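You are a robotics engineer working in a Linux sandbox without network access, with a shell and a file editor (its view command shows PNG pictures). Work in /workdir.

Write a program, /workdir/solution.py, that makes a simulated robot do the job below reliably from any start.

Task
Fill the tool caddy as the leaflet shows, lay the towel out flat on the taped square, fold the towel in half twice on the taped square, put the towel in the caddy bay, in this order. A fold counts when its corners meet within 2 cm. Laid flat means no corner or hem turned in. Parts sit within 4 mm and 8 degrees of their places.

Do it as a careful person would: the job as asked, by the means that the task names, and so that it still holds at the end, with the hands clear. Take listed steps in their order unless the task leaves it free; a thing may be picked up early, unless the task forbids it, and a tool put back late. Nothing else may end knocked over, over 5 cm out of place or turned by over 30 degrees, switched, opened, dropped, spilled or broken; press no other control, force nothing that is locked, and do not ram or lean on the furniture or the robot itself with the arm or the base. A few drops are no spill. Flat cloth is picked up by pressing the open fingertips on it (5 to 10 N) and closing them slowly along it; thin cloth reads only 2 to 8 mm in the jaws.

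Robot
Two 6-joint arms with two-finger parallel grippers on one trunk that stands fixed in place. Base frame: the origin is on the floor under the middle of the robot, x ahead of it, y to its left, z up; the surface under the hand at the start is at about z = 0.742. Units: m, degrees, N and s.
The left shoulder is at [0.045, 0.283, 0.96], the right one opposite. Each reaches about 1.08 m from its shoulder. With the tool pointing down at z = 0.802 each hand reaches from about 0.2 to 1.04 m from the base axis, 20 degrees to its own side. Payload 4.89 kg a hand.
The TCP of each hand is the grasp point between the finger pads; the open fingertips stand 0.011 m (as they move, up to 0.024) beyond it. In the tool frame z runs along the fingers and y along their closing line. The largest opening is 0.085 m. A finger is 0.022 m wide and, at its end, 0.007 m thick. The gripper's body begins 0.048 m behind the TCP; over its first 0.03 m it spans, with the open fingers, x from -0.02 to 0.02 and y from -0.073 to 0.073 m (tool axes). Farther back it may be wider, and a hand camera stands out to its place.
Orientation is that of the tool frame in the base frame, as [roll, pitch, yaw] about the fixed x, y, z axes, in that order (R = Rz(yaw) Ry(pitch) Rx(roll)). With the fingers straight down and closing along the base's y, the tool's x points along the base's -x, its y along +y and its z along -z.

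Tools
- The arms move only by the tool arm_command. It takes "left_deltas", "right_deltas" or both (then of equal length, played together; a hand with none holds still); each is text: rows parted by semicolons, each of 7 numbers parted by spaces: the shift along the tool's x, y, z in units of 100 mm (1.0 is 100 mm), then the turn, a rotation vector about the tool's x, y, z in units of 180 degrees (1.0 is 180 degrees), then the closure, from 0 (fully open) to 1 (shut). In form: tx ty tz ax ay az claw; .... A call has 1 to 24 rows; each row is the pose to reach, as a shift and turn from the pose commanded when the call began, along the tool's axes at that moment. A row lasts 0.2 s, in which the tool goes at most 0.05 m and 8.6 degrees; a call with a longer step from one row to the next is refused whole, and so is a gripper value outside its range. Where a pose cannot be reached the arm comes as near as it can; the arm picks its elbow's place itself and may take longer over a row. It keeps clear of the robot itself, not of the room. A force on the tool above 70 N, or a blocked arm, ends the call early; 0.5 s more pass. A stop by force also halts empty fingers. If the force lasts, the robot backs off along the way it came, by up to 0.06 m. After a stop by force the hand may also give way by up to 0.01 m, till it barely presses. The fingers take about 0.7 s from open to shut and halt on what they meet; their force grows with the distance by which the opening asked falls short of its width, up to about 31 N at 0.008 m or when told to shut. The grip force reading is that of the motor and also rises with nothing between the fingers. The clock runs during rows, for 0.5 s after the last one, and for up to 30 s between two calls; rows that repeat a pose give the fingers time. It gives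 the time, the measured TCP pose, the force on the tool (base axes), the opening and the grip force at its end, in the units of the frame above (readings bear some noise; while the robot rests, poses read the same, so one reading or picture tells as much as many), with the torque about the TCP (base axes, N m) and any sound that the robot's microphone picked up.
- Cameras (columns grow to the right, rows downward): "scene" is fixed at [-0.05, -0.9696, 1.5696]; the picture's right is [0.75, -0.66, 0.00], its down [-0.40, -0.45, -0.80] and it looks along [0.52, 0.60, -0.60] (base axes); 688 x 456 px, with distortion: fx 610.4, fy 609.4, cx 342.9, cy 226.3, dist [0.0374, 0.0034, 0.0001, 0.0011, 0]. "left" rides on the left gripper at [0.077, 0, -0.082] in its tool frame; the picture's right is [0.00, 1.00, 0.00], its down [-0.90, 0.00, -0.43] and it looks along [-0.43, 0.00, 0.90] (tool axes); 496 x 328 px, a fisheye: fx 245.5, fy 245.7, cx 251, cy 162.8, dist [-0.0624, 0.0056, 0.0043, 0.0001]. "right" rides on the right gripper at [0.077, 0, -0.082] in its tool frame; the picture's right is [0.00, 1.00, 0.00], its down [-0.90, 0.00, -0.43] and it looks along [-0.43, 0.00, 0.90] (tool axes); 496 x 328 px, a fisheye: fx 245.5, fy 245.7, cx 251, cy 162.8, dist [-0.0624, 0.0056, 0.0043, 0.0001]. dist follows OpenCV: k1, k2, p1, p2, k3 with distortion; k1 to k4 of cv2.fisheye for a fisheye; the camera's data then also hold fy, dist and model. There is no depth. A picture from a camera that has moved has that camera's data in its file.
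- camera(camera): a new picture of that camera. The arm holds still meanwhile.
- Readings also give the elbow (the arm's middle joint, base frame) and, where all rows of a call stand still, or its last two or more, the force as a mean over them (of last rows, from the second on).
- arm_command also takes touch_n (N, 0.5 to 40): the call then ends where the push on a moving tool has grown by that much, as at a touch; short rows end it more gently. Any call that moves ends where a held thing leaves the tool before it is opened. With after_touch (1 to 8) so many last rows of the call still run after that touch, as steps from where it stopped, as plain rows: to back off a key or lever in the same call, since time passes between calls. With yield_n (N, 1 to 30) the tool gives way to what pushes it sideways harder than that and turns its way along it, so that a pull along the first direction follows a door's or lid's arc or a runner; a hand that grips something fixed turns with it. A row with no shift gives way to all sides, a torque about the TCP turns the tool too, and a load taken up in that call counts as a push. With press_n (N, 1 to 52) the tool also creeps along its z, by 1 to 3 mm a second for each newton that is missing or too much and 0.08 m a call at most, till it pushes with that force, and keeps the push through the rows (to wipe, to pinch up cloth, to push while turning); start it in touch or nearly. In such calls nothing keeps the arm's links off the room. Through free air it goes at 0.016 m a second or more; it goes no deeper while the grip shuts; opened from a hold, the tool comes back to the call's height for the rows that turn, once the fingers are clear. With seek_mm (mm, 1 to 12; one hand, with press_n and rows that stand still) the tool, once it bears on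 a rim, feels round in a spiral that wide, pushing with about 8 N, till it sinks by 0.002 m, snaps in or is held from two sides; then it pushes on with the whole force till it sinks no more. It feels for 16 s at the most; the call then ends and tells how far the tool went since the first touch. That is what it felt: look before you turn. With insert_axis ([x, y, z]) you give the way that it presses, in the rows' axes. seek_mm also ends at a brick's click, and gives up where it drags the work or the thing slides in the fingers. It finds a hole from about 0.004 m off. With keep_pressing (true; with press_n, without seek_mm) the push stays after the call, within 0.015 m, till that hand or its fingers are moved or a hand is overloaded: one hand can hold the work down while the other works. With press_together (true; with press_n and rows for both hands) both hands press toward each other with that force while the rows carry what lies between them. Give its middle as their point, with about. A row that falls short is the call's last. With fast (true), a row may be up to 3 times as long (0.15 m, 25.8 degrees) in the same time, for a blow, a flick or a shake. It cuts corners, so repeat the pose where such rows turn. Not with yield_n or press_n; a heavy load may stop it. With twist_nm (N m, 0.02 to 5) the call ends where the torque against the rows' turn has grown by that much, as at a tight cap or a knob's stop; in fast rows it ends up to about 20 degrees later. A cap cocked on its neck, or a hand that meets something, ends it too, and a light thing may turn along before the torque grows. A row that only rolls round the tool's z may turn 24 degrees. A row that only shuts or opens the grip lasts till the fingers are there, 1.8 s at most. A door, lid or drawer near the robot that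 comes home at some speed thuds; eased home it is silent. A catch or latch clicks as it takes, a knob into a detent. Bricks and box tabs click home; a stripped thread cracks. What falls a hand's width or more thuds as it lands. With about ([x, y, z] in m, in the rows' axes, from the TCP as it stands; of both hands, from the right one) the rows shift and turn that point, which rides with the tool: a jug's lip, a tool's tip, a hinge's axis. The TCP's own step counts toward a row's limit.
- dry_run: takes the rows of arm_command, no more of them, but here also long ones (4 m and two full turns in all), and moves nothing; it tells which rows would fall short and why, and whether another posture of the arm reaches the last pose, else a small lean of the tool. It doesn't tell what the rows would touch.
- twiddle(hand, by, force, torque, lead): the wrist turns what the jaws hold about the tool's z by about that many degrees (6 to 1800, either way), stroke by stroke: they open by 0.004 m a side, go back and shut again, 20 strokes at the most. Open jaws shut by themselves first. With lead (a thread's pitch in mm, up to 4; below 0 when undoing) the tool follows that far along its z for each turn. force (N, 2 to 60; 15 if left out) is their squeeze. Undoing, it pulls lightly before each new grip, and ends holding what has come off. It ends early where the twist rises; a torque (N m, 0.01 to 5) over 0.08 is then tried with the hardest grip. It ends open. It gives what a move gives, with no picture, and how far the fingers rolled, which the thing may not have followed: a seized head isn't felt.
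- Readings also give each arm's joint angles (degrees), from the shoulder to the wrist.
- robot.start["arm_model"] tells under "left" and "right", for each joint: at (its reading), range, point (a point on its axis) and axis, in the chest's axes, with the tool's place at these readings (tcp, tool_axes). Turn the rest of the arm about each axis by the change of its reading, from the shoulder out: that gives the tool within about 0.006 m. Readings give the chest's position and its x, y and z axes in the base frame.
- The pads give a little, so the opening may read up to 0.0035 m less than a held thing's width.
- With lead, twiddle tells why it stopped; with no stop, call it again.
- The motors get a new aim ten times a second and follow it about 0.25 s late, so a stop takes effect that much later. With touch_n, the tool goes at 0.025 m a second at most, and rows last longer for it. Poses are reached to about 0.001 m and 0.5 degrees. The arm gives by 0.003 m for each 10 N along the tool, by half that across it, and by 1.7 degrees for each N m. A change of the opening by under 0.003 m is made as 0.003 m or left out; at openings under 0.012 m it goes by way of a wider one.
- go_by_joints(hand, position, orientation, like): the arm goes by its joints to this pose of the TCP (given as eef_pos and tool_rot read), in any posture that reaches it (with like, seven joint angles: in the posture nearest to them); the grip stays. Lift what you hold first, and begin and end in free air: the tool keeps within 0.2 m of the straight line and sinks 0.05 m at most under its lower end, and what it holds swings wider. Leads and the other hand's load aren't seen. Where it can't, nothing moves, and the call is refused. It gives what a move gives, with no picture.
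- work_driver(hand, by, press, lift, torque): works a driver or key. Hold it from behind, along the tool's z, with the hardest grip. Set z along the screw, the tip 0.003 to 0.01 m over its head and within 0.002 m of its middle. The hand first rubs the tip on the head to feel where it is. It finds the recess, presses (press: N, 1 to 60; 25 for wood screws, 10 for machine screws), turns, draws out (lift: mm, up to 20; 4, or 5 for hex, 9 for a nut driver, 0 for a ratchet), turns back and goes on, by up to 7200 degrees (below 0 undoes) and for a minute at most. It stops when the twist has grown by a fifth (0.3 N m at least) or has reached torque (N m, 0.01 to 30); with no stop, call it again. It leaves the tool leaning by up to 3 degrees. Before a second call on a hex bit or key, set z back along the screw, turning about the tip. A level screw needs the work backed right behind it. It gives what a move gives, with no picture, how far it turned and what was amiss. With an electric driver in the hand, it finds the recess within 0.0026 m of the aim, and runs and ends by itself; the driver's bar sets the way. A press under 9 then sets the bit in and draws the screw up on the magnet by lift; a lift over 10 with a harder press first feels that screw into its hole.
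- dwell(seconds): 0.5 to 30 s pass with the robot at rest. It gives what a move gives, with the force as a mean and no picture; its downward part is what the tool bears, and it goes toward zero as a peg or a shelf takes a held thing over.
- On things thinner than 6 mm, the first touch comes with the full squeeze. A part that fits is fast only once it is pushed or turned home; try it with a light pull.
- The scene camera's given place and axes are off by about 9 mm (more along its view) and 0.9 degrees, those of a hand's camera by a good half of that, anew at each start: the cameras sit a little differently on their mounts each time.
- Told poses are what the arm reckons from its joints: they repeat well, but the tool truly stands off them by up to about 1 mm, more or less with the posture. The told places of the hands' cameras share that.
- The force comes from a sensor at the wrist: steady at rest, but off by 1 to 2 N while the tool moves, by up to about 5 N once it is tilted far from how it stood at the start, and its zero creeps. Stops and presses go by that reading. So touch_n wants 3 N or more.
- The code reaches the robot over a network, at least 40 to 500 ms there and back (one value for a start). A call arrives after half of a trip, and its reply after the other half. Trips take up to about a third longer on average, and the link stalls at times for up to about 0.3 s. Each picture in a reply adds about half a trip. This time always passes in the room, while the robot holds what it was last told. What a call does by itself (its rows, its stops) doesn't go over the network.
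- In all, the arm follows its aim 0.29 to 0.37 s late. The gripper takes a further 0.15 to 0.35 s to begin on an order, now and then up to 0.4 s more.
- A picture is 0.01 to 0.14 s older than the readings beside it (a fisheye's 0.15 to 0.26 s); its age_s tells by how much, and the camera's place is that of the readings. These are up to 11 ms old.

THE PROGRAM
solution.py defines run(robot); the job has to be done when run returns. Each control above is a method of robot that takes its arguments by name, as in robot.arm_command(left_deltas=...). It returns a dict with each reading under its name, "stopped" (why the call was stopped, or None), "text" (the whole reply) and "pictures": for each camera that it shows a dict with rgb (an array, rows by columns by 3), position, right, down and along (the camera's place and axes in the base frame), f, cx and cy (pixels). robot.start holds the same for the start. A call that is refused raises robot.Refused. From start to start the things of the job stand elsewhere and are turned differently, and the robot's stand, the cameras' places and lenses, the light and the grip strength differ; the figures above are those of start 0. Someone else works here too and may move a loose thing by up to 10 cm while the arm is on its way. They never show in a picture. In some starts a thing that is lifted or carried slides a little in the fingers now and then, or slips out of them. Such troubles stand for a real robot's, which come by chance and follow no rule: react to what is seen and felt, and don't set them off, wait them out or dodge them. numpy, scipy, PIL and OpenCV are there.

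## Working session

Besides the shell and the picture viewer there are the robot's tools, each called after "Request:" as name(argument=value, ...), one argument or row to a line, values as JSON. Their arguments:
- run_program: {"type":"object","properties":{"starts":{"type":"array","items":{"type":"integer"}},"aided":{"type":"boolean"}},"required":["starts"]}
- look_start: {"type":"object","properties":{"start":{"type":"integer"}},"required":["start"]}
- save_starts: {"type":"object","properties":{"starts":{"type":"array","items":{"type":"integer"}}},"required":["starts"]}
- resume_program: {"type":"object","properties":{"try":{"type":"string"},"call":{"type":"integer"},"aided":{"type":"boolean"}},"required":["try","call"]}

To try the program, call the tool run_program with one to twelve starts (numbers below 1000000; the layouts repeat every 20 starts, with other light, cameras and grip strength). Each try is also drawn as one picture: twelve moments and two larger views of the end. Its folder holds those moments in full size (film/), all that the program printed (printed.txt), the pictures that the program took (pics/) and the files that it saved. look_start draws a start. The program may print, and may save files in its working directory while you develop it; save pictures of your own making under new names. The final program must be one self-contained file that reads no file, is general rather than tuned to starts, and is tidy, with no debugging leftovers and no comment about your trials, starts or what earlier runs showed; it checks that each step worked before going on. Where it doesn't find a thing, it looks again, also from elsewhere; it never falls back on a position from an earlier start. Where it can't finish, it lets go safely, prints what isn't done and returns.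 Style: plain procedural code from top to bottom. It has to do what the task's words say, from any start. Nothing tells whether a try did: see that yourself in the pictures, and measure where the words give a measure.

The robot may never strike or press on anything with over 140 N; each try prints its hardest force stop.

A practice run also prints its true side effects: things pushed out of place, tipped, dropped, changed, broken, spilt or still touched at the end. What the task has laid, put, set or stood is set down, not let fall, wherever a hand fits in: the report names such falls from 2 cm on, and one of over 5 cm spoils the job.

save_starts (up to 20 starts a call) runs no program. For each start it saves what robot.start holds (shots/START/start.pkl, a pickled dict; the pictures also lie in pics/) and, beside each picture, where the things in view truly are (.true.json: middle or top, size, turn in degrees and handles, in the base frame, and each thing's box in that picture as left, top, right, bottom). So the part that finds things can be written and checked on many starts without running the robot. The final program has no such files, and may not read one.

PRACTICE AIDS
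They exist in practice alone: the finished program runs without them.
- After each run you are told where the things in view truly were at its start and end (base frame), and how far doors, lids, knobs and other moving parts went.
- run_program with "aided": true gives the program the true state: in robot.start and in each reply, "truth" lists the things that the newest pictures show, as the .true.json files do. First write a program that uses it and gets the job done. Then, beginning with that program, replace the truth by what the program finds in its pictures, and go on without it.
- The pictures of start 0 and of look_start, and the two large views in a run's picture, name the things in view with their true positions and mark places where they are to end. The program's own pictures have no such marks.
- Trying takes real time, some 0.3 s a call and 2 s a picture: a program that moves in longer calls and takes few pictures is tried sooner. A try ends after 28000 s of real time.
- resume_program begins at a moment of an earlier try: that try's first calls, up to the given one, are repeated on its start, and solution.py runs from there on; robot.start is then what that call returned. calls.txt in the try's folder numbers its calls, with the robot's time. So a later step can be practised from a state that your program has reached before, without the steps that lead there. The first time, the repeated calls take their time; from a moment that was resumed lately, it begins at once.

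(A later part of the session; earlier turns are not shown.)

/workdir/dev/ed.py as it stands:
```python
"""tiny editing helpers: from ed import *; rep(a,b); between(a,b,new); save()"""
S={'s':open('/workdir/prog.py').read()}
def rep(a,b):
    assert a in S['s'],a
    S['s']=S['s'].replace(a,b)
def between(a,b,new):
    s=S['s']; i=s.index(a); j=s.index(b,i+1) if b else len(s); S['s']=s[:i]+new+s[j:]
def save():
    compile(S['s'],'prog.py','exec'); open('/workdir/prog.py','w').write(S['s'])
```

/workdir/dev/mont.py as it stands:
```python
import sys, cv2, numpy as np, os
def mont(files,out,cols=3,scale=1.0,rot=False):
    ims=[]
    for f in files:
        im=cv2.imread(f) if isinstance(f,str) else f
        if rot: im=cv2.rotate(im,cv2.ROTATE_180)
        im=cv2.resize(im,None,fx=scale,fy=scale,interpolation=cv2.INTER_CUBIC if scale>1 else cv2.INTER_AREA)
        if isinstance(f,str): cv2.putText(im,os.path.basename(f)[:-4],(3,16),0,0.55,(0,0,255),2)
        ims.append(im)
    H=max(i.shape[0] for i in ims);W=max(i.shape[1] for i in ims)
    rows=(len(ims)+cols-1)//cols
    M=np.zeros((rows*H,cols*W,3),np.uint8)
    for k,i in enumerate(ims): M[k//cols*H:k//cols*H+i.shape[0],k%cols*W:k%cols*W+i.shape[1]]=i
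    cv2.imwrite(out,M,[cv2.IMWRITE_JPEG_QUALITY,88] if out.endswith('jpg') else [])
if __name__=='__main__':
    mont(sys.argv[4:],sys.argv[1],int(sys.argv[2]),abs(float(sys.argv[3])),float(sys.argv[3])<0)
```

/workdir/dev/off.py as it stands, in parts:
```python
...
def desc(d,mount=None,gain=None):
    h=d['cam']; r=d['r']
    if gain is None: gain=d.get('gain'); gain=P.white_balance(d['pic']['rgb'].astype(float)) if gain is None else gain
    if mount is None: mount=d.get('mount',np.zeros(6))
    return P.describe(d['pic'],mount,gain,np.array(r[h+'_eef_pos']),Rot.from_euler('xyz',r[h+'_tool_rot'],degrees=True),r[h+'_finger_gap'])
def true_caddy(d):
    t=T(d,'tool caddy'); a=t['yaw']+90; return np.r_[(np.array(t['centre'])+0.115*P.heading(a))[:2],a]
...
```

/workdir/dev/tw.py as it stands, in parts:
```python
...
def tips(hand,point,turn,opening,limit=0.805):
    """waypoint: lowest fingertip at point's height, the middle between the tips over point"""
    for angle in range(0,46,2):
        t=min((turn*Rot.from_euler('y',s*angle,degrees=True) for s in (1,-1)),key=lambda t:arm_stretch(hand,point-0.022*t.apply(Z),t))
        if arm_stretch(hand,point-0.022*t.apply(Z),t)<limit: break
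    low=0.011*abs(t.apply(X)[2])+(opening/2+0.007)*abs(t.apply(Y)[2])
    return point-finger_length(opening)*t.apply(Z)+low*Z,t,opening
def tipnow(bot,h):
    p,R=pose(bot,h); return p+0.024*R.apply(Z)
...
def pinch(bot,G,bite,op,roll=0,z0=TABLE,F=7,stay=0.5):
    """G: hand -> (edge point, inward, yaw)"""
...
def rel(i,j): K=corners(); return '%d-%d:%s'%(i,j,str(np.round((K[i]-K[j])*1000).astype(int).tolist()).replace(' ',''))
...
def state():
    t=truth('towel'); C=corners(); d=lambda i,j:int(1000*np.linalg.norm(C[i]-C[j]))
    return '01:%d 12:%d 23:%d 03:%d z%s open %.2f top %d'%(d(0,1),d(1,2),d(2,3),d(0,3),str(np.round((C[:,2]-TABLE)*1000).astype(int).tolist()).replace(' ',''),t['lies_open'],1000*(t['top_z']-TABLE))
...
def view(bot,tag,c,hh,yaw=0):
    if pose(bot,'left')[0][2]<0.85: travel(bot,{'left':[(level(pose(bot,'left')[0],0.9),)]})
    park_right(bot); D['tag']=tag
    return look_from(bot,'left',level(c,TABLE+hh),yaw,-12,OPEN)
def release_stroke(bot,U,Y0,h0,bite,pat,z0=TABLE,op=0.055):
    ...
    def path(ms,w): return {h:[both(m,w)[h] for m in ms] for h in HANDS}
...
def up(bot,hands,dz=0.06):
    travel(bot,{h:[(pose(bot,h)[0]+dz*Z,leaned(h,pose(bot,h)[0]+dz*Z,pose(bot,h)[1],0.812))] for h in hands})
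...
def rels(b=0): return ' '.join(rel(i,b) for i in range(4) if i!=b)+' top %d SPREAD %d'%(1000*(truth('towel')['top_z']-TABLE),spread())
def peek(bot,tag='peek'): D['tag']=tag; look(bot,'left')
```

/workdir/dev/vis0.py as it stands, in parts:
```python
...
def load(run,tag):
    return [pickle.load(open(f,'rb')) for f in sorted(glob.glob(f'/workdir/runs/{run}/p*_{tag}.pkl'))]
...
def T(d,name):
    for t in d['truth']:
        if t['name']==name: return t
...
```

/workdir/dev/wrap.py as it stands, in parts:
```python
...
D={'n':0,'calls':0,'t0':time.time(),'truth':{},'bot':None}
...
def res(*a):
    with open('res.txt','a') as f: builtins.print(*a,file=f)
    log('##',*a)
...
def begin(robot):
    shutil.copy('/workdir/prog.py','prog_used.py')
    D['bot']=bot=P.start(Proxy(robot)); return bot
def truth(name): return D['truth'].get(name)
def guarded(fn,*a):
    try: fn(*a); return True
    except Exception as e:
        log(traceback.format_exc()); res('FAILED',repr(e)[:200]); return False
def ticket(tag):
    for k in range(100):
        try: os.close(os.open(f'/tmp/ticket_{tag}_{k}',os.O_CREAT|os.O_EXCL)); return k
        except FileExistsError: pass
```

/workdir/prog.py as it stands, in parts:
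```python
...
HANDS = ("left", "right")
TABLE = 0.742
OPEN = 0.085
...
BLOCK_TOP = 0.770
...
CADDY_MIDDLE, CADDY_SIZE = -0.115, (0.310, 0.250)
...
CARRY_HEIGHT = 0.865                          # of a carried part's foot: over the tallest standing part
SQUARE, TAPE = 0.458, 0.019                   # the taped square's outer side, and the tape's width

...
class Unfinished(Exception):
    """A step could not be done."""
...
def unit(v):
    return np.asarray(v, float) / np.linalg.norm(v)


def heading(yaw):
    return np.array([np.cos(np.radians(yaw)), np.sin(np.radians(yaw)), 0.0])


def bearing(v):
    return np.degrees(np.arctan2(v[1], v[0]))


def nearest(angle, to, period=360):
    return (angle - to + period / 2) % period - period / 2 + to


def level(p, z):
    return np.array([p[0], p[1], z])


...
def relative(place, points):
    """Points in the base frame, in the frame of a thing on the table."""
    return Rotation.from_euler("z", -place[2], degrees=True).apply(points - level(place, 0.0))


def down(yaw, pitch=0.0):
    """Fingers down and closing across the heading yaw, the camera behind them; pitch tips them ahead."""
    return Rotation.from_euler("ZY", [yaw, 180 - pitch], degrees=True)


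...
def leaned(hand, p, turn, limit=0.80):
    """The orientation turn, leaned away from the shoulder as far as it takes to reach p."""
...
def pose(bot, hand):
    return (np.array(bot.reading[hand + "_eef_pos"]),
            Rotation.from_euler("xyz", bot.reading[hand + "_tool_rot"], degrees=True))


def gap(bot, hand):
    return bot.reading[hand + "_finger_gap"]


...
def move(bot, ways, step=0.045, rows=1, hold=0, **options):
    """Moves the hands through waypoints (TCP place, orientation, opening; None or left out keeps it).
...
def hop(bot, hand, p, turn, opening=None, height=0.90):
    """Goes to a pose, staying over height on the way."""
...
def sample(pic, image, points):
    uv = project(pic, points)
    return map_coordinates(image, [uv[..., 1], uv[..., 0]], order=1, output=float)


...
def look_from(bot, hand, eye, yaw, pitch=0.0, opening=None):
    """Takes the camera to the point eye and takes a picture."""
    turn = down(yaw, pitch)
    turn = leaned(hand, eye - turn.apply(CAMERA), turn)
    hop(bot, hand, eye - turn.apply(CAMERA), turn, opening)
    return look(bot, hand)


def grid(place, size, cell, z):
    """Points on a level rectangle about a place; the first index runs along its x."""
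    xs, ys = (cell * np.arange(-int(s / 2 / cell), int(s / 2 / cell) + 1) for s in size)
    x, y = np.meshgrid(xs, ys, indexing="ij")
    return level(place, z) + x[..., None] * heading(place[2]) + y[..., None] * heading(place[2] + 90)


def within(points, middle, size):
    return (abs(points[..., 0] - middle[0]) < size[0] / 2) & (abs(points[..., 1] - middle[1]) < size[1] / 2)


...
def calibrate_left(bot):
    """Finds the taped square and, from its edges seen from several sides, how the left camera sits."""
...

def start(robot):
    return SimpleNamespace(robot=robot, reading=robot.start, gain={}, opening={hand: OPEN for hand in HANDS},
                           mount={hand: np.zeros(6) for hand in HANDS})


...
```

View /workdir/v/a.png

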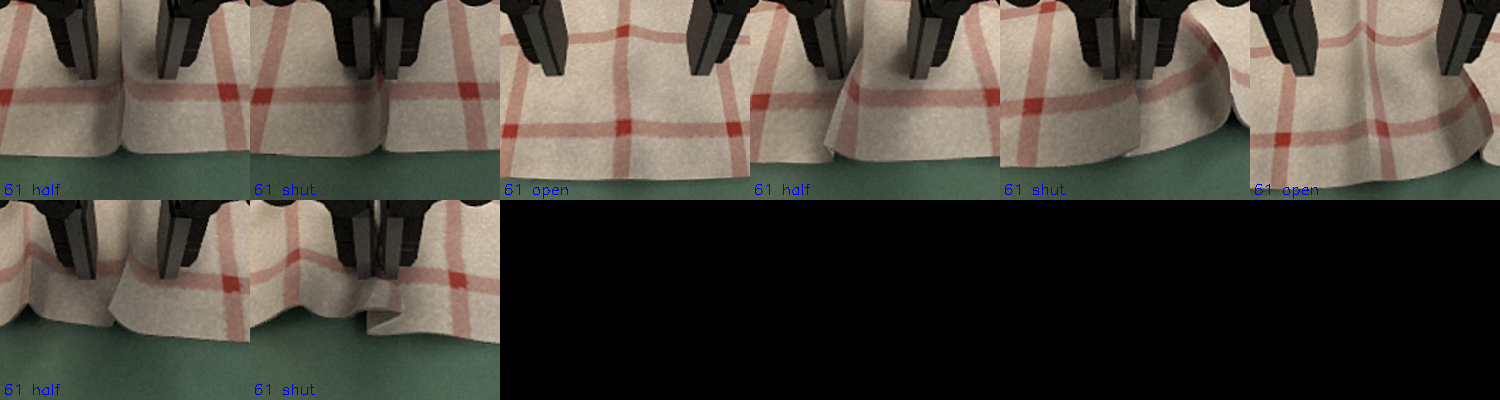

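```bash
cd /workdir
python3 - <<'E'
import sys; sys.path.insert(0,'dev')
from ed import *
rep('''def start(robot):''','''# ---------------------------------------------------------------- seeing the towel

def towel_outline(pic, region, z, caddy=None):
    """The outline, anticlockwise, of the red-checked thing within a region (place, size) at the height z; or None."""
    ground = grid(*region, CELL, z)
    cloth = sample(pic, (pic.white + pic.red) * pic.free, ground) > 0.5
    if caddy is not None:
        for rim in (TABLE, BLOCK_TOP):
            hiding = pic.position + (ground - pic.position) * (rim - pic.position[2]) / (z - pic.position[2])
            cloth &= ~within(relative(caddy, hiding.reshape(-1, 3)), (CADDY_MIDDLE, 0), np.add(CADDY_SIZE, 0.008)).reshape(cloth.shape)
    count, labels = cv2.connectedComponents(cv2.morphologyEx(cloth.astype(np.uint8), cv2.MORPH_OPEN, np.ones((3, 3))))
    checks = np.bincount(labels.ravel(), sample(pic, pic.red, ground).ravel(), count)[1:] * CELL ** 2
    if count < 2 or checks.max() < 2e-4:
        return None
    rim = max(cv2.findContours((labels == checks.argmax() + 1).astype(np.uint8), cv2.RETR_EXTERNAL, cv2.CHAIN_APPROX_NONE)[0], key=len)
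    return ground[rim[:, 0, 1], rim[:, 0, 0]]


def fit_sides(outline, yaw=0.0):
    """The corners of the four-sided figure that fits an outline, anticlockwise from the near right one as seen along yaw."""
    yaw = nearest(cv2.minAreaRect(outline[:, :2].astype(np.float32))[2], yaw, 90)
    own = relative((0, 0, yaw), outline)[:, :2]
    own = (own - own.min(axis=0)) / np.ptp(own, axis=0) - 0.5
    lines = []
    for axis, sign in ((0, -1), (1, -1), (0, 1), (1, 1)):
        side = outline[(sign * own[:, axis] > abs(own[:, 1 - axis])) & (abs(own[:, 1 - axis]) < 0.42), :2]
        dx, dy, x, y = cv2.fitLine(side.astype(np.float32), cv2.DIST_L1, 0, 1e-4, 1e-4).ravel()
        lines.append([dy, -dx, dx * y - dy * x])
    corners = np.cross(lines, np.roll(lines, -1, axis=0))
    return np.c_[corners[:, :2] / corners[:, 2:], np.full(4, TABLE)]


def start(robot):''')
rep('''SQUARE, TAPE = 0.458, 0.019 ''','''CELL = 0.0015                                 # of the maps of the table on which the towel is traced
SQUARE, TAPE = 0.458, 0.019 ''')
save()
E
cat > /tmp/t4.py <<'E'
import sys; sys.path.insert(0,'/workdir/dev')
from off import *
for dr in sorted(glob.glob('/workdir/runs/017_*')):
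    run=dr.split('/')[-1]; d=load(run,'flat')[0]; p=desc(d); t=T(d,'towel')
    if t['lies_open']<0.9: continue
    sq=T(d,'taped square')['top']; cd=[true_caddy(x) for x in load(run,'*') if T(x,'tool caddy')]
    t0=time.time(); o=P.towel_outline(p,((sq[0],sq[1],0),(0.48,0.48)),P.TABLE+0.001,cd[-1]); K=P.fit_sides(o); C=np.array(t['own_corners'])[[0,3,2,1]]
    area=np.cross(o,np.roll(o,-1,0))[:,2].sum()/2
    print(run,np.round((K-C)[:,:2]*1000).astype(int).tolist(),np.round(np.linalg.norm(K-np.roll(K,-1,0),axis=1)*1000).astype(int),'area %.3f'%(area/0.29/0.35),'corner gap',[int(1000*np.linalg.norm(o-k,axis=1).min()) for k in K],round(time.time()-t0,2))
E
python3 /tmp/t4.py
```

```text
017_start40 [[-3, -1], [-1, -5], [8, 29], [-1, 1]] [357 298 354 294] area 1.033 corner gap [2, 4, 13, 1] 0.03
017_start41 [[-4, -3], [0, -12], [3, 4], [-2, -1]] [355 298 353 293] area 1.028 corner gap [2, 10, 7, 1] 0.02
017_start42 [[-3, 46], [0, -11], [1, 1], [-4, -2]] [354 306 357 244] area 0.952 corner gap [1, 9, 4, 1] 0.02
017_start43 [[-5, -4], [6, -10], [3, 2], [-1, -1]] [360 299 356 290] area 1.034 corner gap [2, 8, 6, 1] 0.02
017_start45 [[-5, -1], [2, -6], [2, 5], [0, -3]] [359 297 352 292] area 1.025 corner gap [11, 5, 6, 1] 0.02
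017_start48 [[-4, -4], [1, -6], [3, 3], [-1, 0]] [360 298 353 294] area 1.032 corner gap [6, 9, 5, 1] 0.02
017_start49 [[-1, -1], [3, -4], [7, 2], [0, 2]] [355 297 358 295] area 1.038 corner gap [2, 3, 4, 1] 0.02
017_start50 [[-3, -1], [2, -7], [2, 7], [-1, 1]] [357 298 354 290] area 1.028 corner gap [1, 8, 6, 1] 0.02
017_start51 [[-1, -3], [10, -6], [2, 8], [-1, 1]] [358 299 355 294] area 1.036 corner gap [2, 10, 5, 1] 0.02
```

```bash
cd /workdir && cat >> dev/tw.py <<'E'
def quad(bot,pic,z=0.002,caddy=None,region=None):
    o=towel_outline(pic,region or ((*bot.square[:2],0),(0.48,0.48)),TABLE+z,caddy); K=fit_sides(o); return K
def tcaddy():
    t=truth('tool caddy'); a=t['yaw']+90; return np.r_[(np.array(t['centre'])+0.115*heading(a))[:2],a]
def lay2(bot,A,uA,B,uB,mid,bite=0.037,roll=0):
    y2=nearest(bearing(uA)-90,0,180); y3=nearest(bearing(uB)-90,40,180)
    T={'left':(A,uA,y2),'right':(B,uB,y3)}
    for k in range(3):
        g=pinch(bot,T,bite,bite+0.02,roll+3*k); T={h:T[h] for h in T if g[h]<0.0012}
        if not T: break
        res('   missed',list(T)); move(bot,{h:[(pose(bot,h)[0]+0.04*Z,None,0.03)] for h in T})
    a,b=pose(bot,'left')[0],pose(bot,'right')[0]
    Y0={'left':y2+nearest(-135-bearing(uA),0),'right':y3+nearest(135-bearing(uB),0)}
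    m=np.array([mid[0]-0.13,mid[1],TABLE+0.38])
    def both(m,w): return dict(left=(m+Y*w/2,down(Y0['left'])),right=(m-Y*w/2,leaned('right',m-Y*w/2,down(Y0['right']),0.808)))
    def path(ms,w): return {h:[both(m,w)[h] for m in ms] for h in HANDS}
    E=both(m,0.22)
    if not move(bot,dict(left=[(a+0.08*Z,),E['left']],right=[(b+0.08*Z,leaned('right',b+0.08*Z,down(y3))),E['right']]),step=0.04,hold=1): raise Unfinished('lift')
    g=(gap(bot,'left'),gap(bot,'right'))
    move(bot,path([m],0.31),step=0.005,touch_n=3.5)
    w=np.linalg.norm(pose(bot,'left')[0]-pose(bot,'right')[0])-0.012
    xe=mid[0]+0.175-bite*0.7
    move(bot,path([m-X*0.04,m+X*0.02-Z*0.06,np.array([xe-0.03,m[1],TABLE+0.07]),np.array([xe,m[1],TABLE+0.045])],w),step=0.03)
    release_stroke(bot,{'left':heading(45),'right':heading(-45)},Y0,0.006,bite,0)
    return g,round(w,3)
def hangfold(bot,M,u,Y0,op,L,E,drag,spread_=0.0,end_h=0.012,z0=0.001,need=0.0012,tag='1',b=None):
    """M: hand -> pinch point; u: drape direction; E: hand -> last fingertip place"""
    T={h:(M[h],u,Y0[h]) for h in M}; R={h:down(Y0[h]) for h in M}
    g=pinch(bot,T,op/2,op,0,TABLE+z0,stay=0)
    c=np.mean([E[h] for h in E],axis=0); out={h:unit(E[h]-c)*spread_/2 if len(E)>1 else 0*X for h in E}
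    top=L+0.045; back=L-end_h+drag+0.04
    ok=move(bot,{h:[tips(h,level(M[h],TABLE+0.06),R[h],0.0),tips(h,level(M[h]+out[h],TABLE+top),R[h],0.0),tips(h,level(E[h]+out[h]-u*back,TABLE+top),R[h],0.0)] for h in M},step=0.025,hold=4)
    peek(bot,'hang'+tag); res('  hang',[g[h] for h in g],ok,[bot.reading[h+'_ft_force'][1] for h in M],rel(2,1)+rel(3,0) if b is None else rels(b))
    ok=move(bot,{h:[tips(h,level(E[h]+out[h]-u*drag,TABLE+end_h+0.01),R[h],0.0),tips(h,level(E[h],TABLE+end_h),R[h],0.0)] for h in M},step=0.02)
    move(bot,{h:[(None,None,0.014),(pose(bot,h)[0]+u*0.035,None,0.05)] for h in M},rows=4,hold=1)
    return ok
E
cat > solution.py <<'E'
import sys; sys.path.insert(0,'/workdir/dev')
from tw import *
# roll0 | fold1: dir inset op drag spread | fold2: at op drag | carry: bite roll lift
PAR=[(0, 1,0.04,0.05,0.02,0.000, 0.080,0.05,0.02, 0.020,4,0.06),
     (0, 1,0.04,0.05,0.04,0.004, 0.080,0.06,0.04, 0.020,4,0.20),
     (0,-1,0.04,0.05,0.02,0.000, 0.065,0.05,0.02, 0.028,4,0.06),
     (0,-1,0.04,0.05,0.04,0.004, 0.065,0.06,0.04, 0.028,4,0.20),
     (3, 1,0.06,0.05,0.02,0.000, 0.050,0.05,0.02, 0.020,8,0.06),
     (3, 1,0.06,0.045,0.04,0.002, 0.080,0.045,0.04, 0.020,8,0.20),
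     (3,-1,0.06,0.05,0.02,0.000, 0.095,0.05,0.02, 0.014,8,0.06),
     (3,-1,0.06,0.06,0.04,0.002, 0.080,0.07,0.04, 0.014,8,0.20),
     (3, 1,0.025,0.05,0.02,0.000, 0.065,0.05,0.00, 0.028,8,0.06),
     (3,-1,0.025,0.05,0.04,0.002, 0.050,0.06,0.04, 0.035,6,0.06),
     (0,-1,0.04,0.05,0.00,0.000, 0.080,0.05,0.06, 0.020,0,0.06),
     (0, 1,0.04,0.05,0.06,0.000, 0.095,0.06,0.02, 0.024,12,0.06)]
def job(bot):
    k=ticket('h'); Q=PAR[k]; res(k,Q)
    roll0,dr,inset,op1,drag1,spread1,at2,op2,drag2,bite3,roll3,lift3=Q
    hop(bot,'right',np.array([0.40,-0.40,1.05]),down(45))
    calibrate_left(bot); sq=level(bot.square,TABLE); cd=tcaddy(); bay=truth('caddy bay')
    c=np.array(truth('towel')['centre']); view(bot,'heap',c,0.33,0); C=corners(); mid=sq+[-0.015,0.0,0]
    g=lay2(bot,C[2],heading(bearing(c-C[2])+12),C[3],heading(bearing(c-C[3])+10),mid,0.037,roll0)
    up(bot,HANDS); K=quad(bot,view(bot,'flat',mid+0.01*X,0.45,0),0.001,cd); res('lay',g,state())
    if truth('towel')['lies_open']<0.93: return
    ex=unit(K[1]-K[0]+K[2]-K[3]); ey=np.cross(Z,ex); a0=bearing(ex)
    M={'left':K[3]+ex*0.177-ey*inset,'right':K[0]+ex*0.177+ey*inset}
    hangfold(bot,M,ex*dr,{'left':a0-90,'right':a0+90},op1,0.155,{h:M[h]+ex*(dr*0.06+0.03) for h in M},drag1,spread1)
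    up(bot,HANDS); K=quad(bot,view(bot,'fold1',mid+0.03*X,0.32),0.002,cd); res(' f1',rel(2,1),rel(3,0),state()[-6:])
    A,B=(K[0],K[3]) if dr>0 else (K[1],K[2]); ey=unit(B-A); ex=np.cross(ey,Z); a0=bearing(ex); m=(A+B)/2+ex*dr*at2
    hangfold(bot,{'left':m},-ey,{'left':a0},op2,0.125,{'left':m-ey*0.04},drag2,z0=0.002,tag='2',b=1)
    up(bot,['left']); K=quad(bot,view(bot,'fold2',m-ey*0.02,0.26),0.012,cd); res(' f2',rels(1))
    e=(K[0]+K[1])/2; ex=unit(K[1]-K[0]); u=np.cross(Z,ex); a0=bearing(ex)
    g=pinch(bot,{'left':(e-u*0.002,u,a0)},bite3,bite3+0.025,roll3); p=level(tipnow(bot,'left'),TABLE); by=bay['yaw']+90; R=down(by); v=heading(by-90)
    end=np.array(bay['top'])+v*0.06; tp=lambda q,z:tips('left',level(q,TABLE+z),R,0.0)
    if lift3<0.1: way=[tp(p+v*0.03,0.03),tp(end-v*0.23,lift3),tp(end-v*0.06,lift3),tp(end,0.02)]
    else: way=[tp(p-v*0.04,0.08),tp(p-v*0.08,lift3),tp(end-v*0.15,lift3),tp(end-v*0.15,0.15),tp(end-v*0.02,0.03),tp(end,0.02)]
    move(bot,{'left':way[:2]},step=0.02); peek(bot,'lift'); res('  lift',g['left'],gap(bot,'left'),rels(1))
    move(bot,{'left':way[2:]},step=0.02)
    move(bot,{'left':[(None,None,0.016),(pose(bot,'left')[0]+v*0.02,None,0.03)]},rows=4,hold=1)
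    up(bot,['left']); D['tag']='bay'; look_from(bot,'left',np.array(bay['top'])+0.3*Z,0,-12,OPEN); res(' bay',rels(1))
def run(robot):
    guarded(job,begin(robot))
E
python3 -c "import solution"
```

```text
(no output)
```

Request:
run_program(
  starts=[61,65,68,69,70,71,81,85,88,89,90,91],
  aided=true,
)

```text
start 61: the program ran to its end; ended at 147 s after 68 calls; force stops 0; side effects: none; picture: runs/024_start61/film.png
truly, at the start (base frame, m): tool caddy middle [0.624, -0.077, 0.756], turned -93.0 degrees; agate mortar middle [0.478, -0.285, 0.761], turned -90.0 degrees; brass sieve middle [0.551, -0.286, 0.76], turned -90.0 degrees; agate pestle middle [0.609, -0.286, 0.783], turned -90.0 degrees; powder brush middle [0.66, -0.286, 0.797], turned -90.0 degrees; micro spatula middle [0.711, -0.286, 0.802], turned -90.0 degrees; towel middle [0.535, 0.241, 0.759], its own corners [[0.491, 0.153, 0.743], [0.51, 0.292, 0.751], [0.501, 0.405, 0.743], [0.678, 0.206, 0.743]], 36% lying open; taped square top [0.65, 0.31, 0.742], turned -90.0 degrees; caddy bay top [0.588, -0.075, 0.746], turned -93.0 degrees; white drying tray middle [0.591, -0.286, 0.754], turned -90.0 degrees; grinding kit leaflet middle [0.919, -0.189, 0.875], turned -88.0 degrees
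truly, at the end (base frame, m): tool caddy middle [0.624, -0.077, 0.756], turned -93.0 degrees; agate mortar middle [0.478, -0.285, 0.761], turned -90.0 degrees; brass sieve middle [0.551, -0.286, 0.76], turned -90.0 degrees; agate pestle middle [0.609, -0.286, 0.783], turned -90.0 degrees; powder brush middle [0.66, -0.286, 0.797], turned -90.0 degrees; micro spatula middle [0.711, -0.286, 0.802], turned -90.0 degrees; towel middle [0.585, -0.076, 0.757], its own corners [[0.52, -0.07, 0.747], [0.51, -0.007, 0.753], [0.517, 0.018, 0.754], [0.517, -0.036, 0.747]], 26% lying open; taped square top [0.65, 0.31, 0.742], turned -90.0 degrees; caddy bay top [0.588, -0.075, 0.746], turned -93.0 degrees; white drying tray middle [0.591, -0.286, 0.754], turned -90.0 degrees; grinding kit leaflet middle [0.919, -0.189, 0.875], turned -88.0 degrees

start 65: the program ran to its end; ended at 62 s after 33 calls; force stops 0; side effects: none; picture: runs/024_start65/film.png
truly, at the start (base frame, m): tool caddy middle [0.594, -0.176, 0.756], turned -94.0 degrees; agate mortar middle [0.485, -0.382, 0.761], turned -92.0 degrees; brass sieve middle [0.558, -0.384, 0.76], turned -92.0 degrees; agate pestle middle [0.616, -0.386, 0.783], turned -92.0 degrees; powder brush middle [0.667, -0.387, 0.797], turned -92.0 degrees; micro spatula middle [0.718, -0.389, 0.802], turned -92.0 degrees; towel middle [0.582, 0.112, 0.759], its own corners [[0.569, 0.025, 0.743], [0.506, 0.139, 0.769], [0.523, 0.265, 0.743], [0.676, 0.093, 0.743]], 33% lying open; taped square top [0.65, 0.21, 0.742], turned -90.0 degrees; caddy bay top [0.557, -0.173, 0.746], turned -94.0 degrees; white drying tray middle [0.598, -0.385, 0.754], turned -92.0 degrees
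truly, at the end (base frame, m): tool caddy middle [0.594, -0.176, 0.756], turned -94.0 degrees; agate mortar middle [0.485, -0.382, 0.761], turned -92.0 degrees; brass sieve middle [0.558, -0.384, 0.76], turned -92.0 degrees; agate pestle middle [0.616, -0.386, 0.783], turned -92.0 degrees; powder brush middle [0.667, -0.387, 0.797], turned -92.0 degrees; micro spatula middle [0.718, -0.389, 0.802], turned -92.0 degrees; towel middle [0.666, 0.215, 0.745], its own corners [[0.511, 0.048, 0.744], [0.481, 0.337, 0.743], [0.818, 0.343, 0.748], [0.805, 0.097, 0.752]], 88% lying open; taped square top [0.65, 0.21, 0.742], turned -90.0 degrees; caddy bay top [0.557, -0.173, 0.746], turned -94.0 degrees; white drying tray middle [0.598, -0.385, 0.754], turned -92.0 degrees

start 68: the program ran to its end; ended at 153 s after 74 calls; force stops 0; side effects: none; picture: runs/024_start68/film.png
truly, at the start (base frame, m): tool caddy middle [0.516, -0.174, 0.756], turned -87.0 degrees; agate mortar middle [0.439, -0.381, 0.761], turned -89.0 degrees; brass sieve middle [0.512, -0.379, 0.76], turned -89.0 degrees; agate pestle middle [0.57, -0.378, 0.783], turned -89.0 degrees; powder brush middle [0.621, -0.377, 0.797], turned -89.0 degrees; micro spatula middle [0.671, -0.376, 0.802], turned -89.0 degrees; towel middle [0.495, 0.177, 0.76], its own corners [[0.463, 0.114, 0.743], [0.463, 0.233, 0.757], [0.476, 0.326, 0.743], [0.606, 0.123, 0.744]], 31% lying open; taped square top [0.6, 0.21, 0.742], turned -90.0 degrees; caddy bay top [0.479, -0.176, 0.746], turned -87.0 degrees; grinding kit leaflet middle [0.862, -0.204, 0.875], turned -97.0 degrees; white drying tray middle [0.552, -0.378, 0.754], turned -89.0 degrees
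truly, at the end (base frame, m): tool caddy middle [0.516, -0.174, 0.756], turned -87.0 degrees; agate mortar middle [0.439, -0.381, 0.761], turned -89.0 degrees; brass sieve middle [0.512, -0.379, 0.76], turned -89.0 degrees; agate pestle middle [0.57, -0.378, 0.783], turned -89.0 degrees; powder brush middle [0.621, -0.377, 0.797], turned -89.0 degrees; micro spatula middle [0.671, -0.376, 0.802], turned -89.0 degrees; towel middle [0.465, -0.165, 0.758], its own corners [[0.494, -0.268, 0.757], [0.422, -0.035, 0.763], [0.59, -0.137, 0.754], [0.556, -0.125, 0.747]], 33% lying open; taped square top [0.6, 0.21, 0.742], turned -90.0 degrees; caddy bay top [0.479, -0.176, 0.746], turned -87.0 degrees; white drying tray middle [0.552, -0.378, 0.754], turned -89.0 degrees; grinding kit leaflet middle [0.868, -0.214, 0.875], turned -98.0 degrees

start 69: the program ran to its end; ended at 161 s after 73 calls; force stops 0; side effects: none; picture: runs/024_start69/film.png
truly, at the start (base frame, m): tool caddy middle [0.519, -0.186, 0.756], turned -90.0 degrees; agate mortar middle [0.377, -0.375, 0.761], turned -90.0 degrees; brass sieve middle [0.45, -0.375, 0.76], turned -90.0 degrees; agate pestle middle [0.508, -0.375, 0.783], turned -90.0 degrees; powder brush middle [0.559, -0.375, 0.797], turned -90.0 degrees; micro spatula middle [0.61, -0.375, 0.802], turned -90.0 degrees; towel middle [0.508, 0.109, 0.759], its own corners [[0.457, 0.018, 0.743], [0.424, 0.132, 0.746], [0.51, 0.276, 0.743], [0.615, 0.039, 0.743]], 35% lying open; taped square top [0.55, 0.21, 0.742], turned -90.0 degrees; caddy bay top [0.482, -0.186, 0.746], turned -90.0 degrees; white drying tray middle [0.49, -0.375, 0.754], turned -90.0 degrees; grinding kit leaflet middle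 [0.831, -0.22, 0.875], turned -77.0 degrees
truly, at the end (base frame, m): tool caddy middle [0.519, -0.186, 0.756], turned -90.0 degrees; agate mortar middle [0.377, -0.375, 0.761], turned -90.0 degrees; brass sieve middle [0.45, -0.375, 0.76], turned -90.0 degrees; agate pestle middle [0.508, -0.375, 0.783], turned -90.0 degrees; powder brush middle [0.559, -0.375, 0.797], turned -90.0 degrees; micro spatula middle [0.61, -0.375, 0.802], turned -90.0 degrees; towel middle [0.481, -0.178, 0.751], its own corners [[0.398, -0.108, 0.747], [0.391, -0.114, 0.752], [0.403, -0.101, 0.753], [0.409, -0.103, 0.748]], 27% lying open; taped square top [0.55, 0.21, 0.742], turned -90.0 degrees; caddy bay top [0.482, -0.186, 0.746], turned -90.0 degrees; white drying tray middle [0.49, -0.375, 0.754], turned -90.0 degrees; grinding kit leaflet middle [0.824, -0.227, 0.875], turned -75.0 degrees

start 70: the program ran to its end; ended at 171 s after 72 calls; force stops 0; side effects: none; picture: runs/024_start70/film.png
truly, at the start (base frame, m): tool caddy middle [0.629, -0.278, 0.756], turned -94.0 degrees; agate mortar middle [0.527, -0.475, 0.761], turned -90.0 degrees; brass sieve middle [0.6, -0.475, 0.76], turned -90.0 degrees; agate pestle middle [0.658, -0.475, 0.783], turned -90.0 degrees; powder brush middle [0.709, -0.475, 0.797], turned -90.0 degrees; micro spatula middle [0.76, -0.475, 0.802], turned -90.0 degrees; towel middle [0.677, 0.07, 0.758], its own corners [[0.62, 0.022, 0.743], [0.6, 0.106, 0.754], [0.714, 0.229, 0.743], [0.776, -0.017, 0.743]], 36% lying open; taped square top [0.7, 0.11, 0.742], turned -90.0 degrees; caddy bay top [0.593, -0.275, 0.746], turned -94.0 degrees; white drying tray middle [0.64, -0.475, 0.754], turned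 -90.0 degrees; grinding kit leaflet middle [0.972, -0.339, 0.875], turned -87.0 degrees
truly, at the end (base frame, m): tool caddy middle [0.629, -0.278, 0.756], turned -94.0 degrees; agate mortar middle [0.527, -0.475, 0.761], turned -90.0 degrees; brass sieve middle [0.6, -0.475, 0.76], turned -90.0 degrees; agate pestle middle [0.658, -0.475, 0.783], turned -90.0 degrees; powder brush middle [0.709, -0.475, 0.797], turned -90.0 degrees; micro spatula middle [0.76, -0.475, 0.802], turned -90.0 degrees; towel middle [0.581, -0.282, 0.751], its own corners [[0.66, -0.209, 0.747], [0.661, -0.21, 0.749], [0.681, -0.232, 0.749], [0.672, -0.227, 0.75]], 27% lying open; taped square top [0.7, 0.11, 0.742], turned -90.0 degrees; caddy bay top [0.593, -0.275, 0.746], turned -94.0 degrees; white drying tray middle [0.64, -0.475, 0.754], turned -90.0 degrees; grinding kit leaflet middle [0.972, -0.339, 0.875], turned -87.0 degrees

start 71: the program ran to its end; ended at 156 s after 70 calls; force stops 0; side effects: none; picture: runs/024_start71/film.png
truly, at the start (base frame, m): tool caddy middle [0.515, -0.129, 0.756], turned -91.0 degrees; agate mortar middle [0.427, -0.325, 0.761], turned -90.0 degrees; brass sieve middle [0.5, -0.325, 0.76], turned -90.0 degrees; agate pestle middle [0.558, -0.325, 0.783], turned -90.0 degrees; powder brush middle [0.609, -0.325, 0.797], turned -90.0 degrees; micro spatula middle [0.66, -0.325, 0.802], turned -90.0 degrees; towel middle [0.481, 0.194, 0.756], its own corners [[0.422, 0.122, 0.743], [0.408, 0.22, 0.743], [0.466, 0.35, 0.743], [0.635, 0.174, 0.744]], 37% lying open; taped square top [0.6, 0.26, 0.742], turned -90.0 degrees; caddy bay top [0.479, -0.128, 0.746], turned -91.0 degrees; white drying tray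 middle [0.54, -0.325, 0.754], turned -90.0 degrees; grinding kit leaflet middle [0.865, -0.227, 0.875], turned -89.0 degrees
truly, at the end (base frame, m): tool caddy middle [0.515, -0.129, 0.756], turned -91.0 degrees; agate mortar middle [0.427, -0.325, 0.761], turned -90.0 degrees; brass sieve middle [0.5, -0.325, 0.76], turned -90.0 degrees; agate pestle middle [0.558, -0.325, 0.783], turned -90.0 degrees; powder brush middle [0.609, -0.325, 0.797], turned -90.0 degrees; micro spatula middle [0.66, -0.325, 0.802], turned -90.0 degrees; towel middle [0.485, -0.096, 0.762], its own corners [[0.431, -0.069, 0.747], [0.416, -0.057, 0.754], [0.416, 0.014, 0.749], [0.455, -0.226, 0.747]], 24% lying open; taped square top [0.6, 0.26, 0.742], turned -90.0 degrees; caddy bay top [0.479, -0.128, 0.746], turned -91.0 degrees; white drying tray middle [0.54, -0.325, 0.754], turned -90.0 degrees; grinding kit leaflet middle [0.865, -0.227, 0.875], turned -89.0 degrees

start 81: the program ran to its end; ended at 168 s after 72 calls; force stops 0; side effects: none; picture: runs/024_start81/film.png
truly, at the start (base frame, m): tool caddy middle [0.624, -0.077, 0.756], turned -93.0 degrees; agate mortar middle [0.478, -0.285, 0.761], turned -90.0 degrees; brass sieve middle [0.551, -0.286, 0.76], turned -90.0 degrees; agate pestle middle [0.609, -0.286, 0.783], turned -90.0 degrees; powder brush middle [0.66, -0.286, 0.797], turned -90.0 degrees; micro spatula middle [0.711, -0.286, 0.802], turned -90.0 degrees; towel middle [0.535, 0.241, 0.759], its own corners [[0.491, 0.153, 0.743], [0.51, 0.292, 0.751], [0.501, 0.405, 0.743], [0.678, 0.206, 0.743]], 36% lying open; taped square top [0.65, 0.31, 0.742], turned -90.0 degrees; caddy bay top [0.588, -0.075, 0.746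], turned -93.0 degrees; white drying tray middle [0.591, -0.286, 0.754], turned -90.0 degrees
truly, at the end (base frame, m): tool caddy middle [0.624, -0.077, 0.756], turned -93.0 degrees; agate mortar middle [0.478, -0.285, 0.761], turned -90.0 degrees; brass sieve middle [0.551, -0.286, 0.76], turned -90.0 degrees; agate pestle middle [0.609, -0.286, 0.783], turned -90.0 degrees; powder brush middle [0.66, -0.286, 0.797], turned -90.0 degrees; micro spatula middle [0.711, -0.286, 0.802], turned -90.0 degrees; towel middle [0.575, -0.034, 0.761], its own corners [[0.518, 0.119, 0.743], [0.57, 0.085, 0.752], [0.654, -0.024, 0.747], [0.631, -0.059, 0.748]], 32% lying open; taped square top [0.65, 0.31, 0.742], turned -90.0 degrees; caddy bay top [0.588, -0.075, 0.746], turned -93.0 degrees; white drying tray middle [0.591, -0.286, 0.754], turned -90.0 degrees; grinding kit leaflet middle [0.919, -0.189, 0.875], turned -88.0 degrees

start 85: the program ran to its end; ended at 159 s after 73 calls; force stops 0; side effects: none; picture: runs/024_start85/film.png
truly, at the start (base frame, m): tool caddy middle [0.594, -0.176, 0.756], turned -94.0 degrees; agate mortar middle [0.485, -0.382, 0.761], turned -92.0 degrees; brass sieve middle [0.558, -0.384, 0.76], turned -92.0 degrees; agate pestle middle [0.616, -0.386, 0.783], turned -92.0 degrees; powder brush middle [0.667, -0.387, 0.797], turned -92.0 degrees; micro spatula middle [0.718, -0.389, 0.802], turned -92.0 degrees; towel middle [0.582, 0.112, 0.759], its own corners [[0.569, 0.026, 0.743], [0.506, 0.14, 0.769], [0.523, 0.265, 0.743], [0.676, 0.093, 0.743]], 33% lying open; taped square top [0.65, 0.21, 0.742], turned -90.0 degrees; caddy bay top [0.557, -0.173, 0.746], turned -94.0 degrees;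 white drying tray middle [0.598, -0.385, 0.754], turned -92.0 degrees; grinding kit leaflet middle [0.918, -0.289, 0.875], turned -76.0 degrees
truly, at the end (base frame, m): tool caddy middle [0.594, -0.176, 0.756], turned -94.0 degrees; agate mortar middle [0.485, -0.382, 0.761], turned -92.0 degrees; brass sieve middle [0.558, -0.384, 0.76], turned -92.0 degrees; agate pestle middle [0.616, -0.386, 0.783], turned -92.0 degrees; powder brush middle [0.667, -0.387, 0.797], turned -92.0 degrees; micro spatula middle [0.718, -0.389, 0.802], turned -92.0 degrees; towel middle [0.56, -0.146, 0.758], its own corners [[0.506, -0.054, 0.747], [0.516, -0.057, 0.752], [0.678, -0.069, 0.766], [0.585, -0.018, 0.77]], 39% lying open; taped square top [0.65, 0.21, 0.742], turned -90.0 degrees; caddy bay top [0.557, -0.173, 0.746], turned -94.0 degrees; white drying tray middle [0.598, -0.385, 0.754], turned -92.0 degrees; grinding kit leaflet middle [0.918, -0.289, 0.875], turned -76.0 degrees

start 88: the program ran to its end; ended at 76 s after 45 calls; force stops 0; side effects: none; picture: runs/024_start88/film.png
truly, at the start (base frame, m): tool caddy middle [0.516, -0.174, 0.756], turned -87.0 degrees; agate mortar middle [0.438, -0.381, 0.761], turned -89.0 degrees; brass sieve middle [0.511, -0.379, 0.76], turned -89.0 degrees; agate pestle middle [0.569, -0.378, 0.783], turned -89.0 degrees; powder brush middle [0.62, -0.377, 0.797], turned -89.0 degrees; micro spatula middle [0.671, -0.376, 0.802], turned -89.0 degrees; towel middle [0.495, 0.176, 0.76], its own corners [[0.464, 0.114, 0.743], [0.463, 0.233, 0.757], [0.476, 0.326, 0.743], [0.606, 0.122, 0.744]], 31% lying open; taped square top [0.6, 0.21, 0.742], turned -90.0 degrees; caddy bay top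 [0.479, -0.176, 0.746], turned -87.0 degrees; white drying tray middle [0.551, -0.379, 0.754], turned -89.0 degrees; grinding kit leaflet middle [0.862, -0.204, 0.875], turned -97.0 degrees
truly, at the end (base frame, m): tool caddy middle [0.516, -0.174, 0.756], turned -87.0 degrees; agate mortar middle [0.438, -0.381, 0.761], turned -89.0 degrees; brass sieve middle [0.511, -0.379, 0.76], turned -89.0 degrees; agate pestle middle [0.569, -0.378, 0.783], turned -89.0 degrees; powder brush middle [0.62, -0.377, 0.797], turned -89.0 degrees; micro spatula middle [0.671, -0.376, 0.802], turned -89.0 degrees; towel middle [0.606, 0.092, 0.751], its own corners [[0.449, 0.066, 0.745], [0.557, 0.184, 0.744], [0.598, 0.022, 0.744], [0.77, 0.04, 0.748]], 31% lying open; taped square top [0.6, 0.21, 0.742], turned -90.0 degrees; caddy bay top [0.479, -0.176, 0.746], turned -87.0 degrees; white drying tray middle [0.551, -0.379, 0.754], turned -89.0 degrees

start 89: the program ran to its end; ended at 149 s after 67 calls; force stops 0; side effects: none; picture: runs/024_start89/film.png
truly, at the start (base frame, m): tool caddy middle [0.519, -0.186, 0.756], turned -90.0 degrees; agate mortar middle [0.377, -0.375, 0.761], turned -90.0 degrees; brass sieve middle [0.45, -0.375, 0.76], turned -90.0 degrees; agate pestle middle [0.508, -0.375, 0.783], turned -90.0 degrees; powder brush middle [0.559, -0.375, 0.797], turned -90.0 degrees; micro spatula middle [0.61, -0.375, 0.802], turned -90.0 degrees; towel middle [0.508, 0.109, 0.759], its own corners [[0.457, 0.018, 0.743], [0.424, 0.132, 0.746], [0.51, 0.276, 0.743], [0.615, 0.039, 0.743]], 35% lying open; taped square top [0.55, 0.21, 0.742], turned -90.0 degrees; caddy bay top [0.482, -0.186, 0.746], turned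 -90.0 degrees; grinding kit leaflet middle [0.831, -0.22, 0.875], turned -77.0 degrees; white drying tray middle [0.49, -0.375, 0.754], turned -90.0 degrees
truly, at the end (base frame, m): tool caddy middle [0.519, -0.186, 0.756], turned -90.0 degrees; agate mortar middle [0.377, -0.375, 0.761], turned -90.0 degrees; brass sieve middle [0.45, -0.375, 0.76], turned -90.0 degrees; agate pestle middle [0.508, -0.375, 0.783], turned -90.0 degrees; powder brush middle [0.559, -0.375, 0.797], turned -90.0 degrees; micro spatula middle [0.61, -0.375, 0.802], turned -90.0 degrees; towel middle [0.471, -0.184, 0.753], its own corners [[0.545, -0.116, 0.748], [0.553, -0.155, 0.748], [0.562, -0.095, 0.747], [0.548, -0.119, 0.748]], 27% lying open; taped square top [0.55, 0.21, 0.742], turned -90.0 degrees; caddy bay top [0.482, -0.186, 0.746], turned -90.0 degrees; white drying tray middle [0.49, -0.375, 0.754], turned -90.0 degrees; grinding kit leaflet middle [0.819, -0.232, 0.875], turned -75.0 degrees

start 90: the program ran to its end; ended at 82 s after 42 calls; force stops 0; side effects: none; picture: runs/024_start90/film.png
truly, at the start (base frame, m): tool caddy middle [0.629, -0.278, 0.756], turned -94.0 degrees; agate mortar middle [0.527, -0.475, 0.761], turned -90.0 degrees; brass sieve middle [0.6, -0.475, 0.76], turned -90.0 degrees; agate pestle middle [0.658, -0.475, 0.783], turned -90.0 degrees; powder brush middle [0.709, -0.475, 0.797], turned -90.0 degrees; micro spatula middle [0.76, -0.475, 0.802], turned -90.0 degrees; towel middle [0.677, 0.071, 0.758], its own corners [[0.62, 0.022, 0.743], [0.6, 0.107, 0.754], [0.714, 0.229, 0.743], [0.776, -0.017, 0.743]], 36% lying open; taped square top [0.7, 0.11, 0.742], turned -90.0 degrees; caddy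 bay top [0.593, -0.275, 0.746], turned -94.0 degrees; white drying tray middle [0.64, -0.475, 0.754], turned -90.0 degrees; grinding kit leaflet middle [0.972, -0.338, 0.875], turned -87.0 degrees
truly, at the end (base frame, m): tool caddy middle [0.629, -0.278, 0.756], turned -94.0 degrees; agate mortar middle [0.527, -0.475, 0.761], turned -90.0 degrees; brass sieve middle [0.6, -0.475, 0.76], turned -90.0 degrees; agate pestle middle [0.658, -0.475, 0.783], turned -90.0 degrees; powder brush middle [0.709, -0.475, 0.797], turned -90.0 degrees; micro spatula middle [0.76, -0.475, 0.802], turned -90.0 degrees; towel middle [0.694, -0.024, 0.757], its own corners [[0.573, -0.065, 0.743], [0.705, 0.003, 0.743], [0.738, 0.042, 0.743], [0.875, -0.066, 0.747]], 30% lying open; taped square top [0.7, 0.11, 0.742], turned -90.0 degrees; caddy bay top [0.593, -0.275, 0.746], turned -94.0 degrees; white drying tray middle [0.64, -0.475, 0.754], turned -90.0 degrees

start 91: the program ran to its end; ended at 138 s after 67 calls; force stops 0; side effects: none; picture: runs/024_start91/film.png
truly, at the start (base frame, m): tool caddy middle [0.515, -0.129, 0.756], turned -91.0 degrees; agate mortar middle [0.427, -0.325, 0.761], turned -90.0 degrees; brass sieve middle [0.5, -0.325, 0.76], turned -90.0 degrees; agate pestle middle [0.558, -0.325, 0.783], turned -90.0 degrees; powder brush middle [0.609, -0.325, 0.797], turned -90.0 degrees; micro spatula middle [0.66, -0.325, 0.802], turned -90.0 degrees; towel middle [0.481, 0.194, 0.756], its own corners [[0.422, 0.122, 0.743], [0.408, 0.22, 0.743], [0.466, 0.35, 0.743], [0.635, 0.174, 0.744]], 37% lying open; taped square top [0.6, 0.26, 0.742], turned -90.0 degrees; caddy bay top [0.479, -0.128, 0.746], turned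 -91.0 degrees; white drying tray middle [0.54, -0.325, 0.754], turned -90.0 degrees; grinding kit leaflet middle [0.865, -0.227, 0.875], turned -89.0 degrees
truly, at the end (base frame, m): tool caddy middle [0.515, -0.129, 0.756], turned -91.0 degrees; agate mortar middle [0.427, -0.325, 0.761], turned -90.0 degrees; brass sieve middle [0.5, -0.325, 0.76], turned -90.0 degrees; agate pestle middle [0.558, -0.325, 0.783], turned -90.0 degrees; powder brush middle [0.609, -0.325, 0.797], turned -90.0 degrees; micro spatula middle [0.66, -0.325, 0.802], turned -90.0 degrees; towel middle [0.481, -0.07, 0.757], its own corners [[0.473, 0.009, 0.743], [0.576, 0.061, 0.743], [0.547, -0.055, 0.75], [0.544, -0.054, 0.748]], 39% lying open; taped square top [0.6, 0.26, 0.742], turned -90.0 degrees; caddy bay top [0.479, -0.128, 0.746], turned -91.0 degrees; white drying tray middle [0.54, -0.325, 0.754], turned -90.0 degrees; grinding kit leaflet middle [0.865, -0.227, 0.875], turned -89.0 degrees
```

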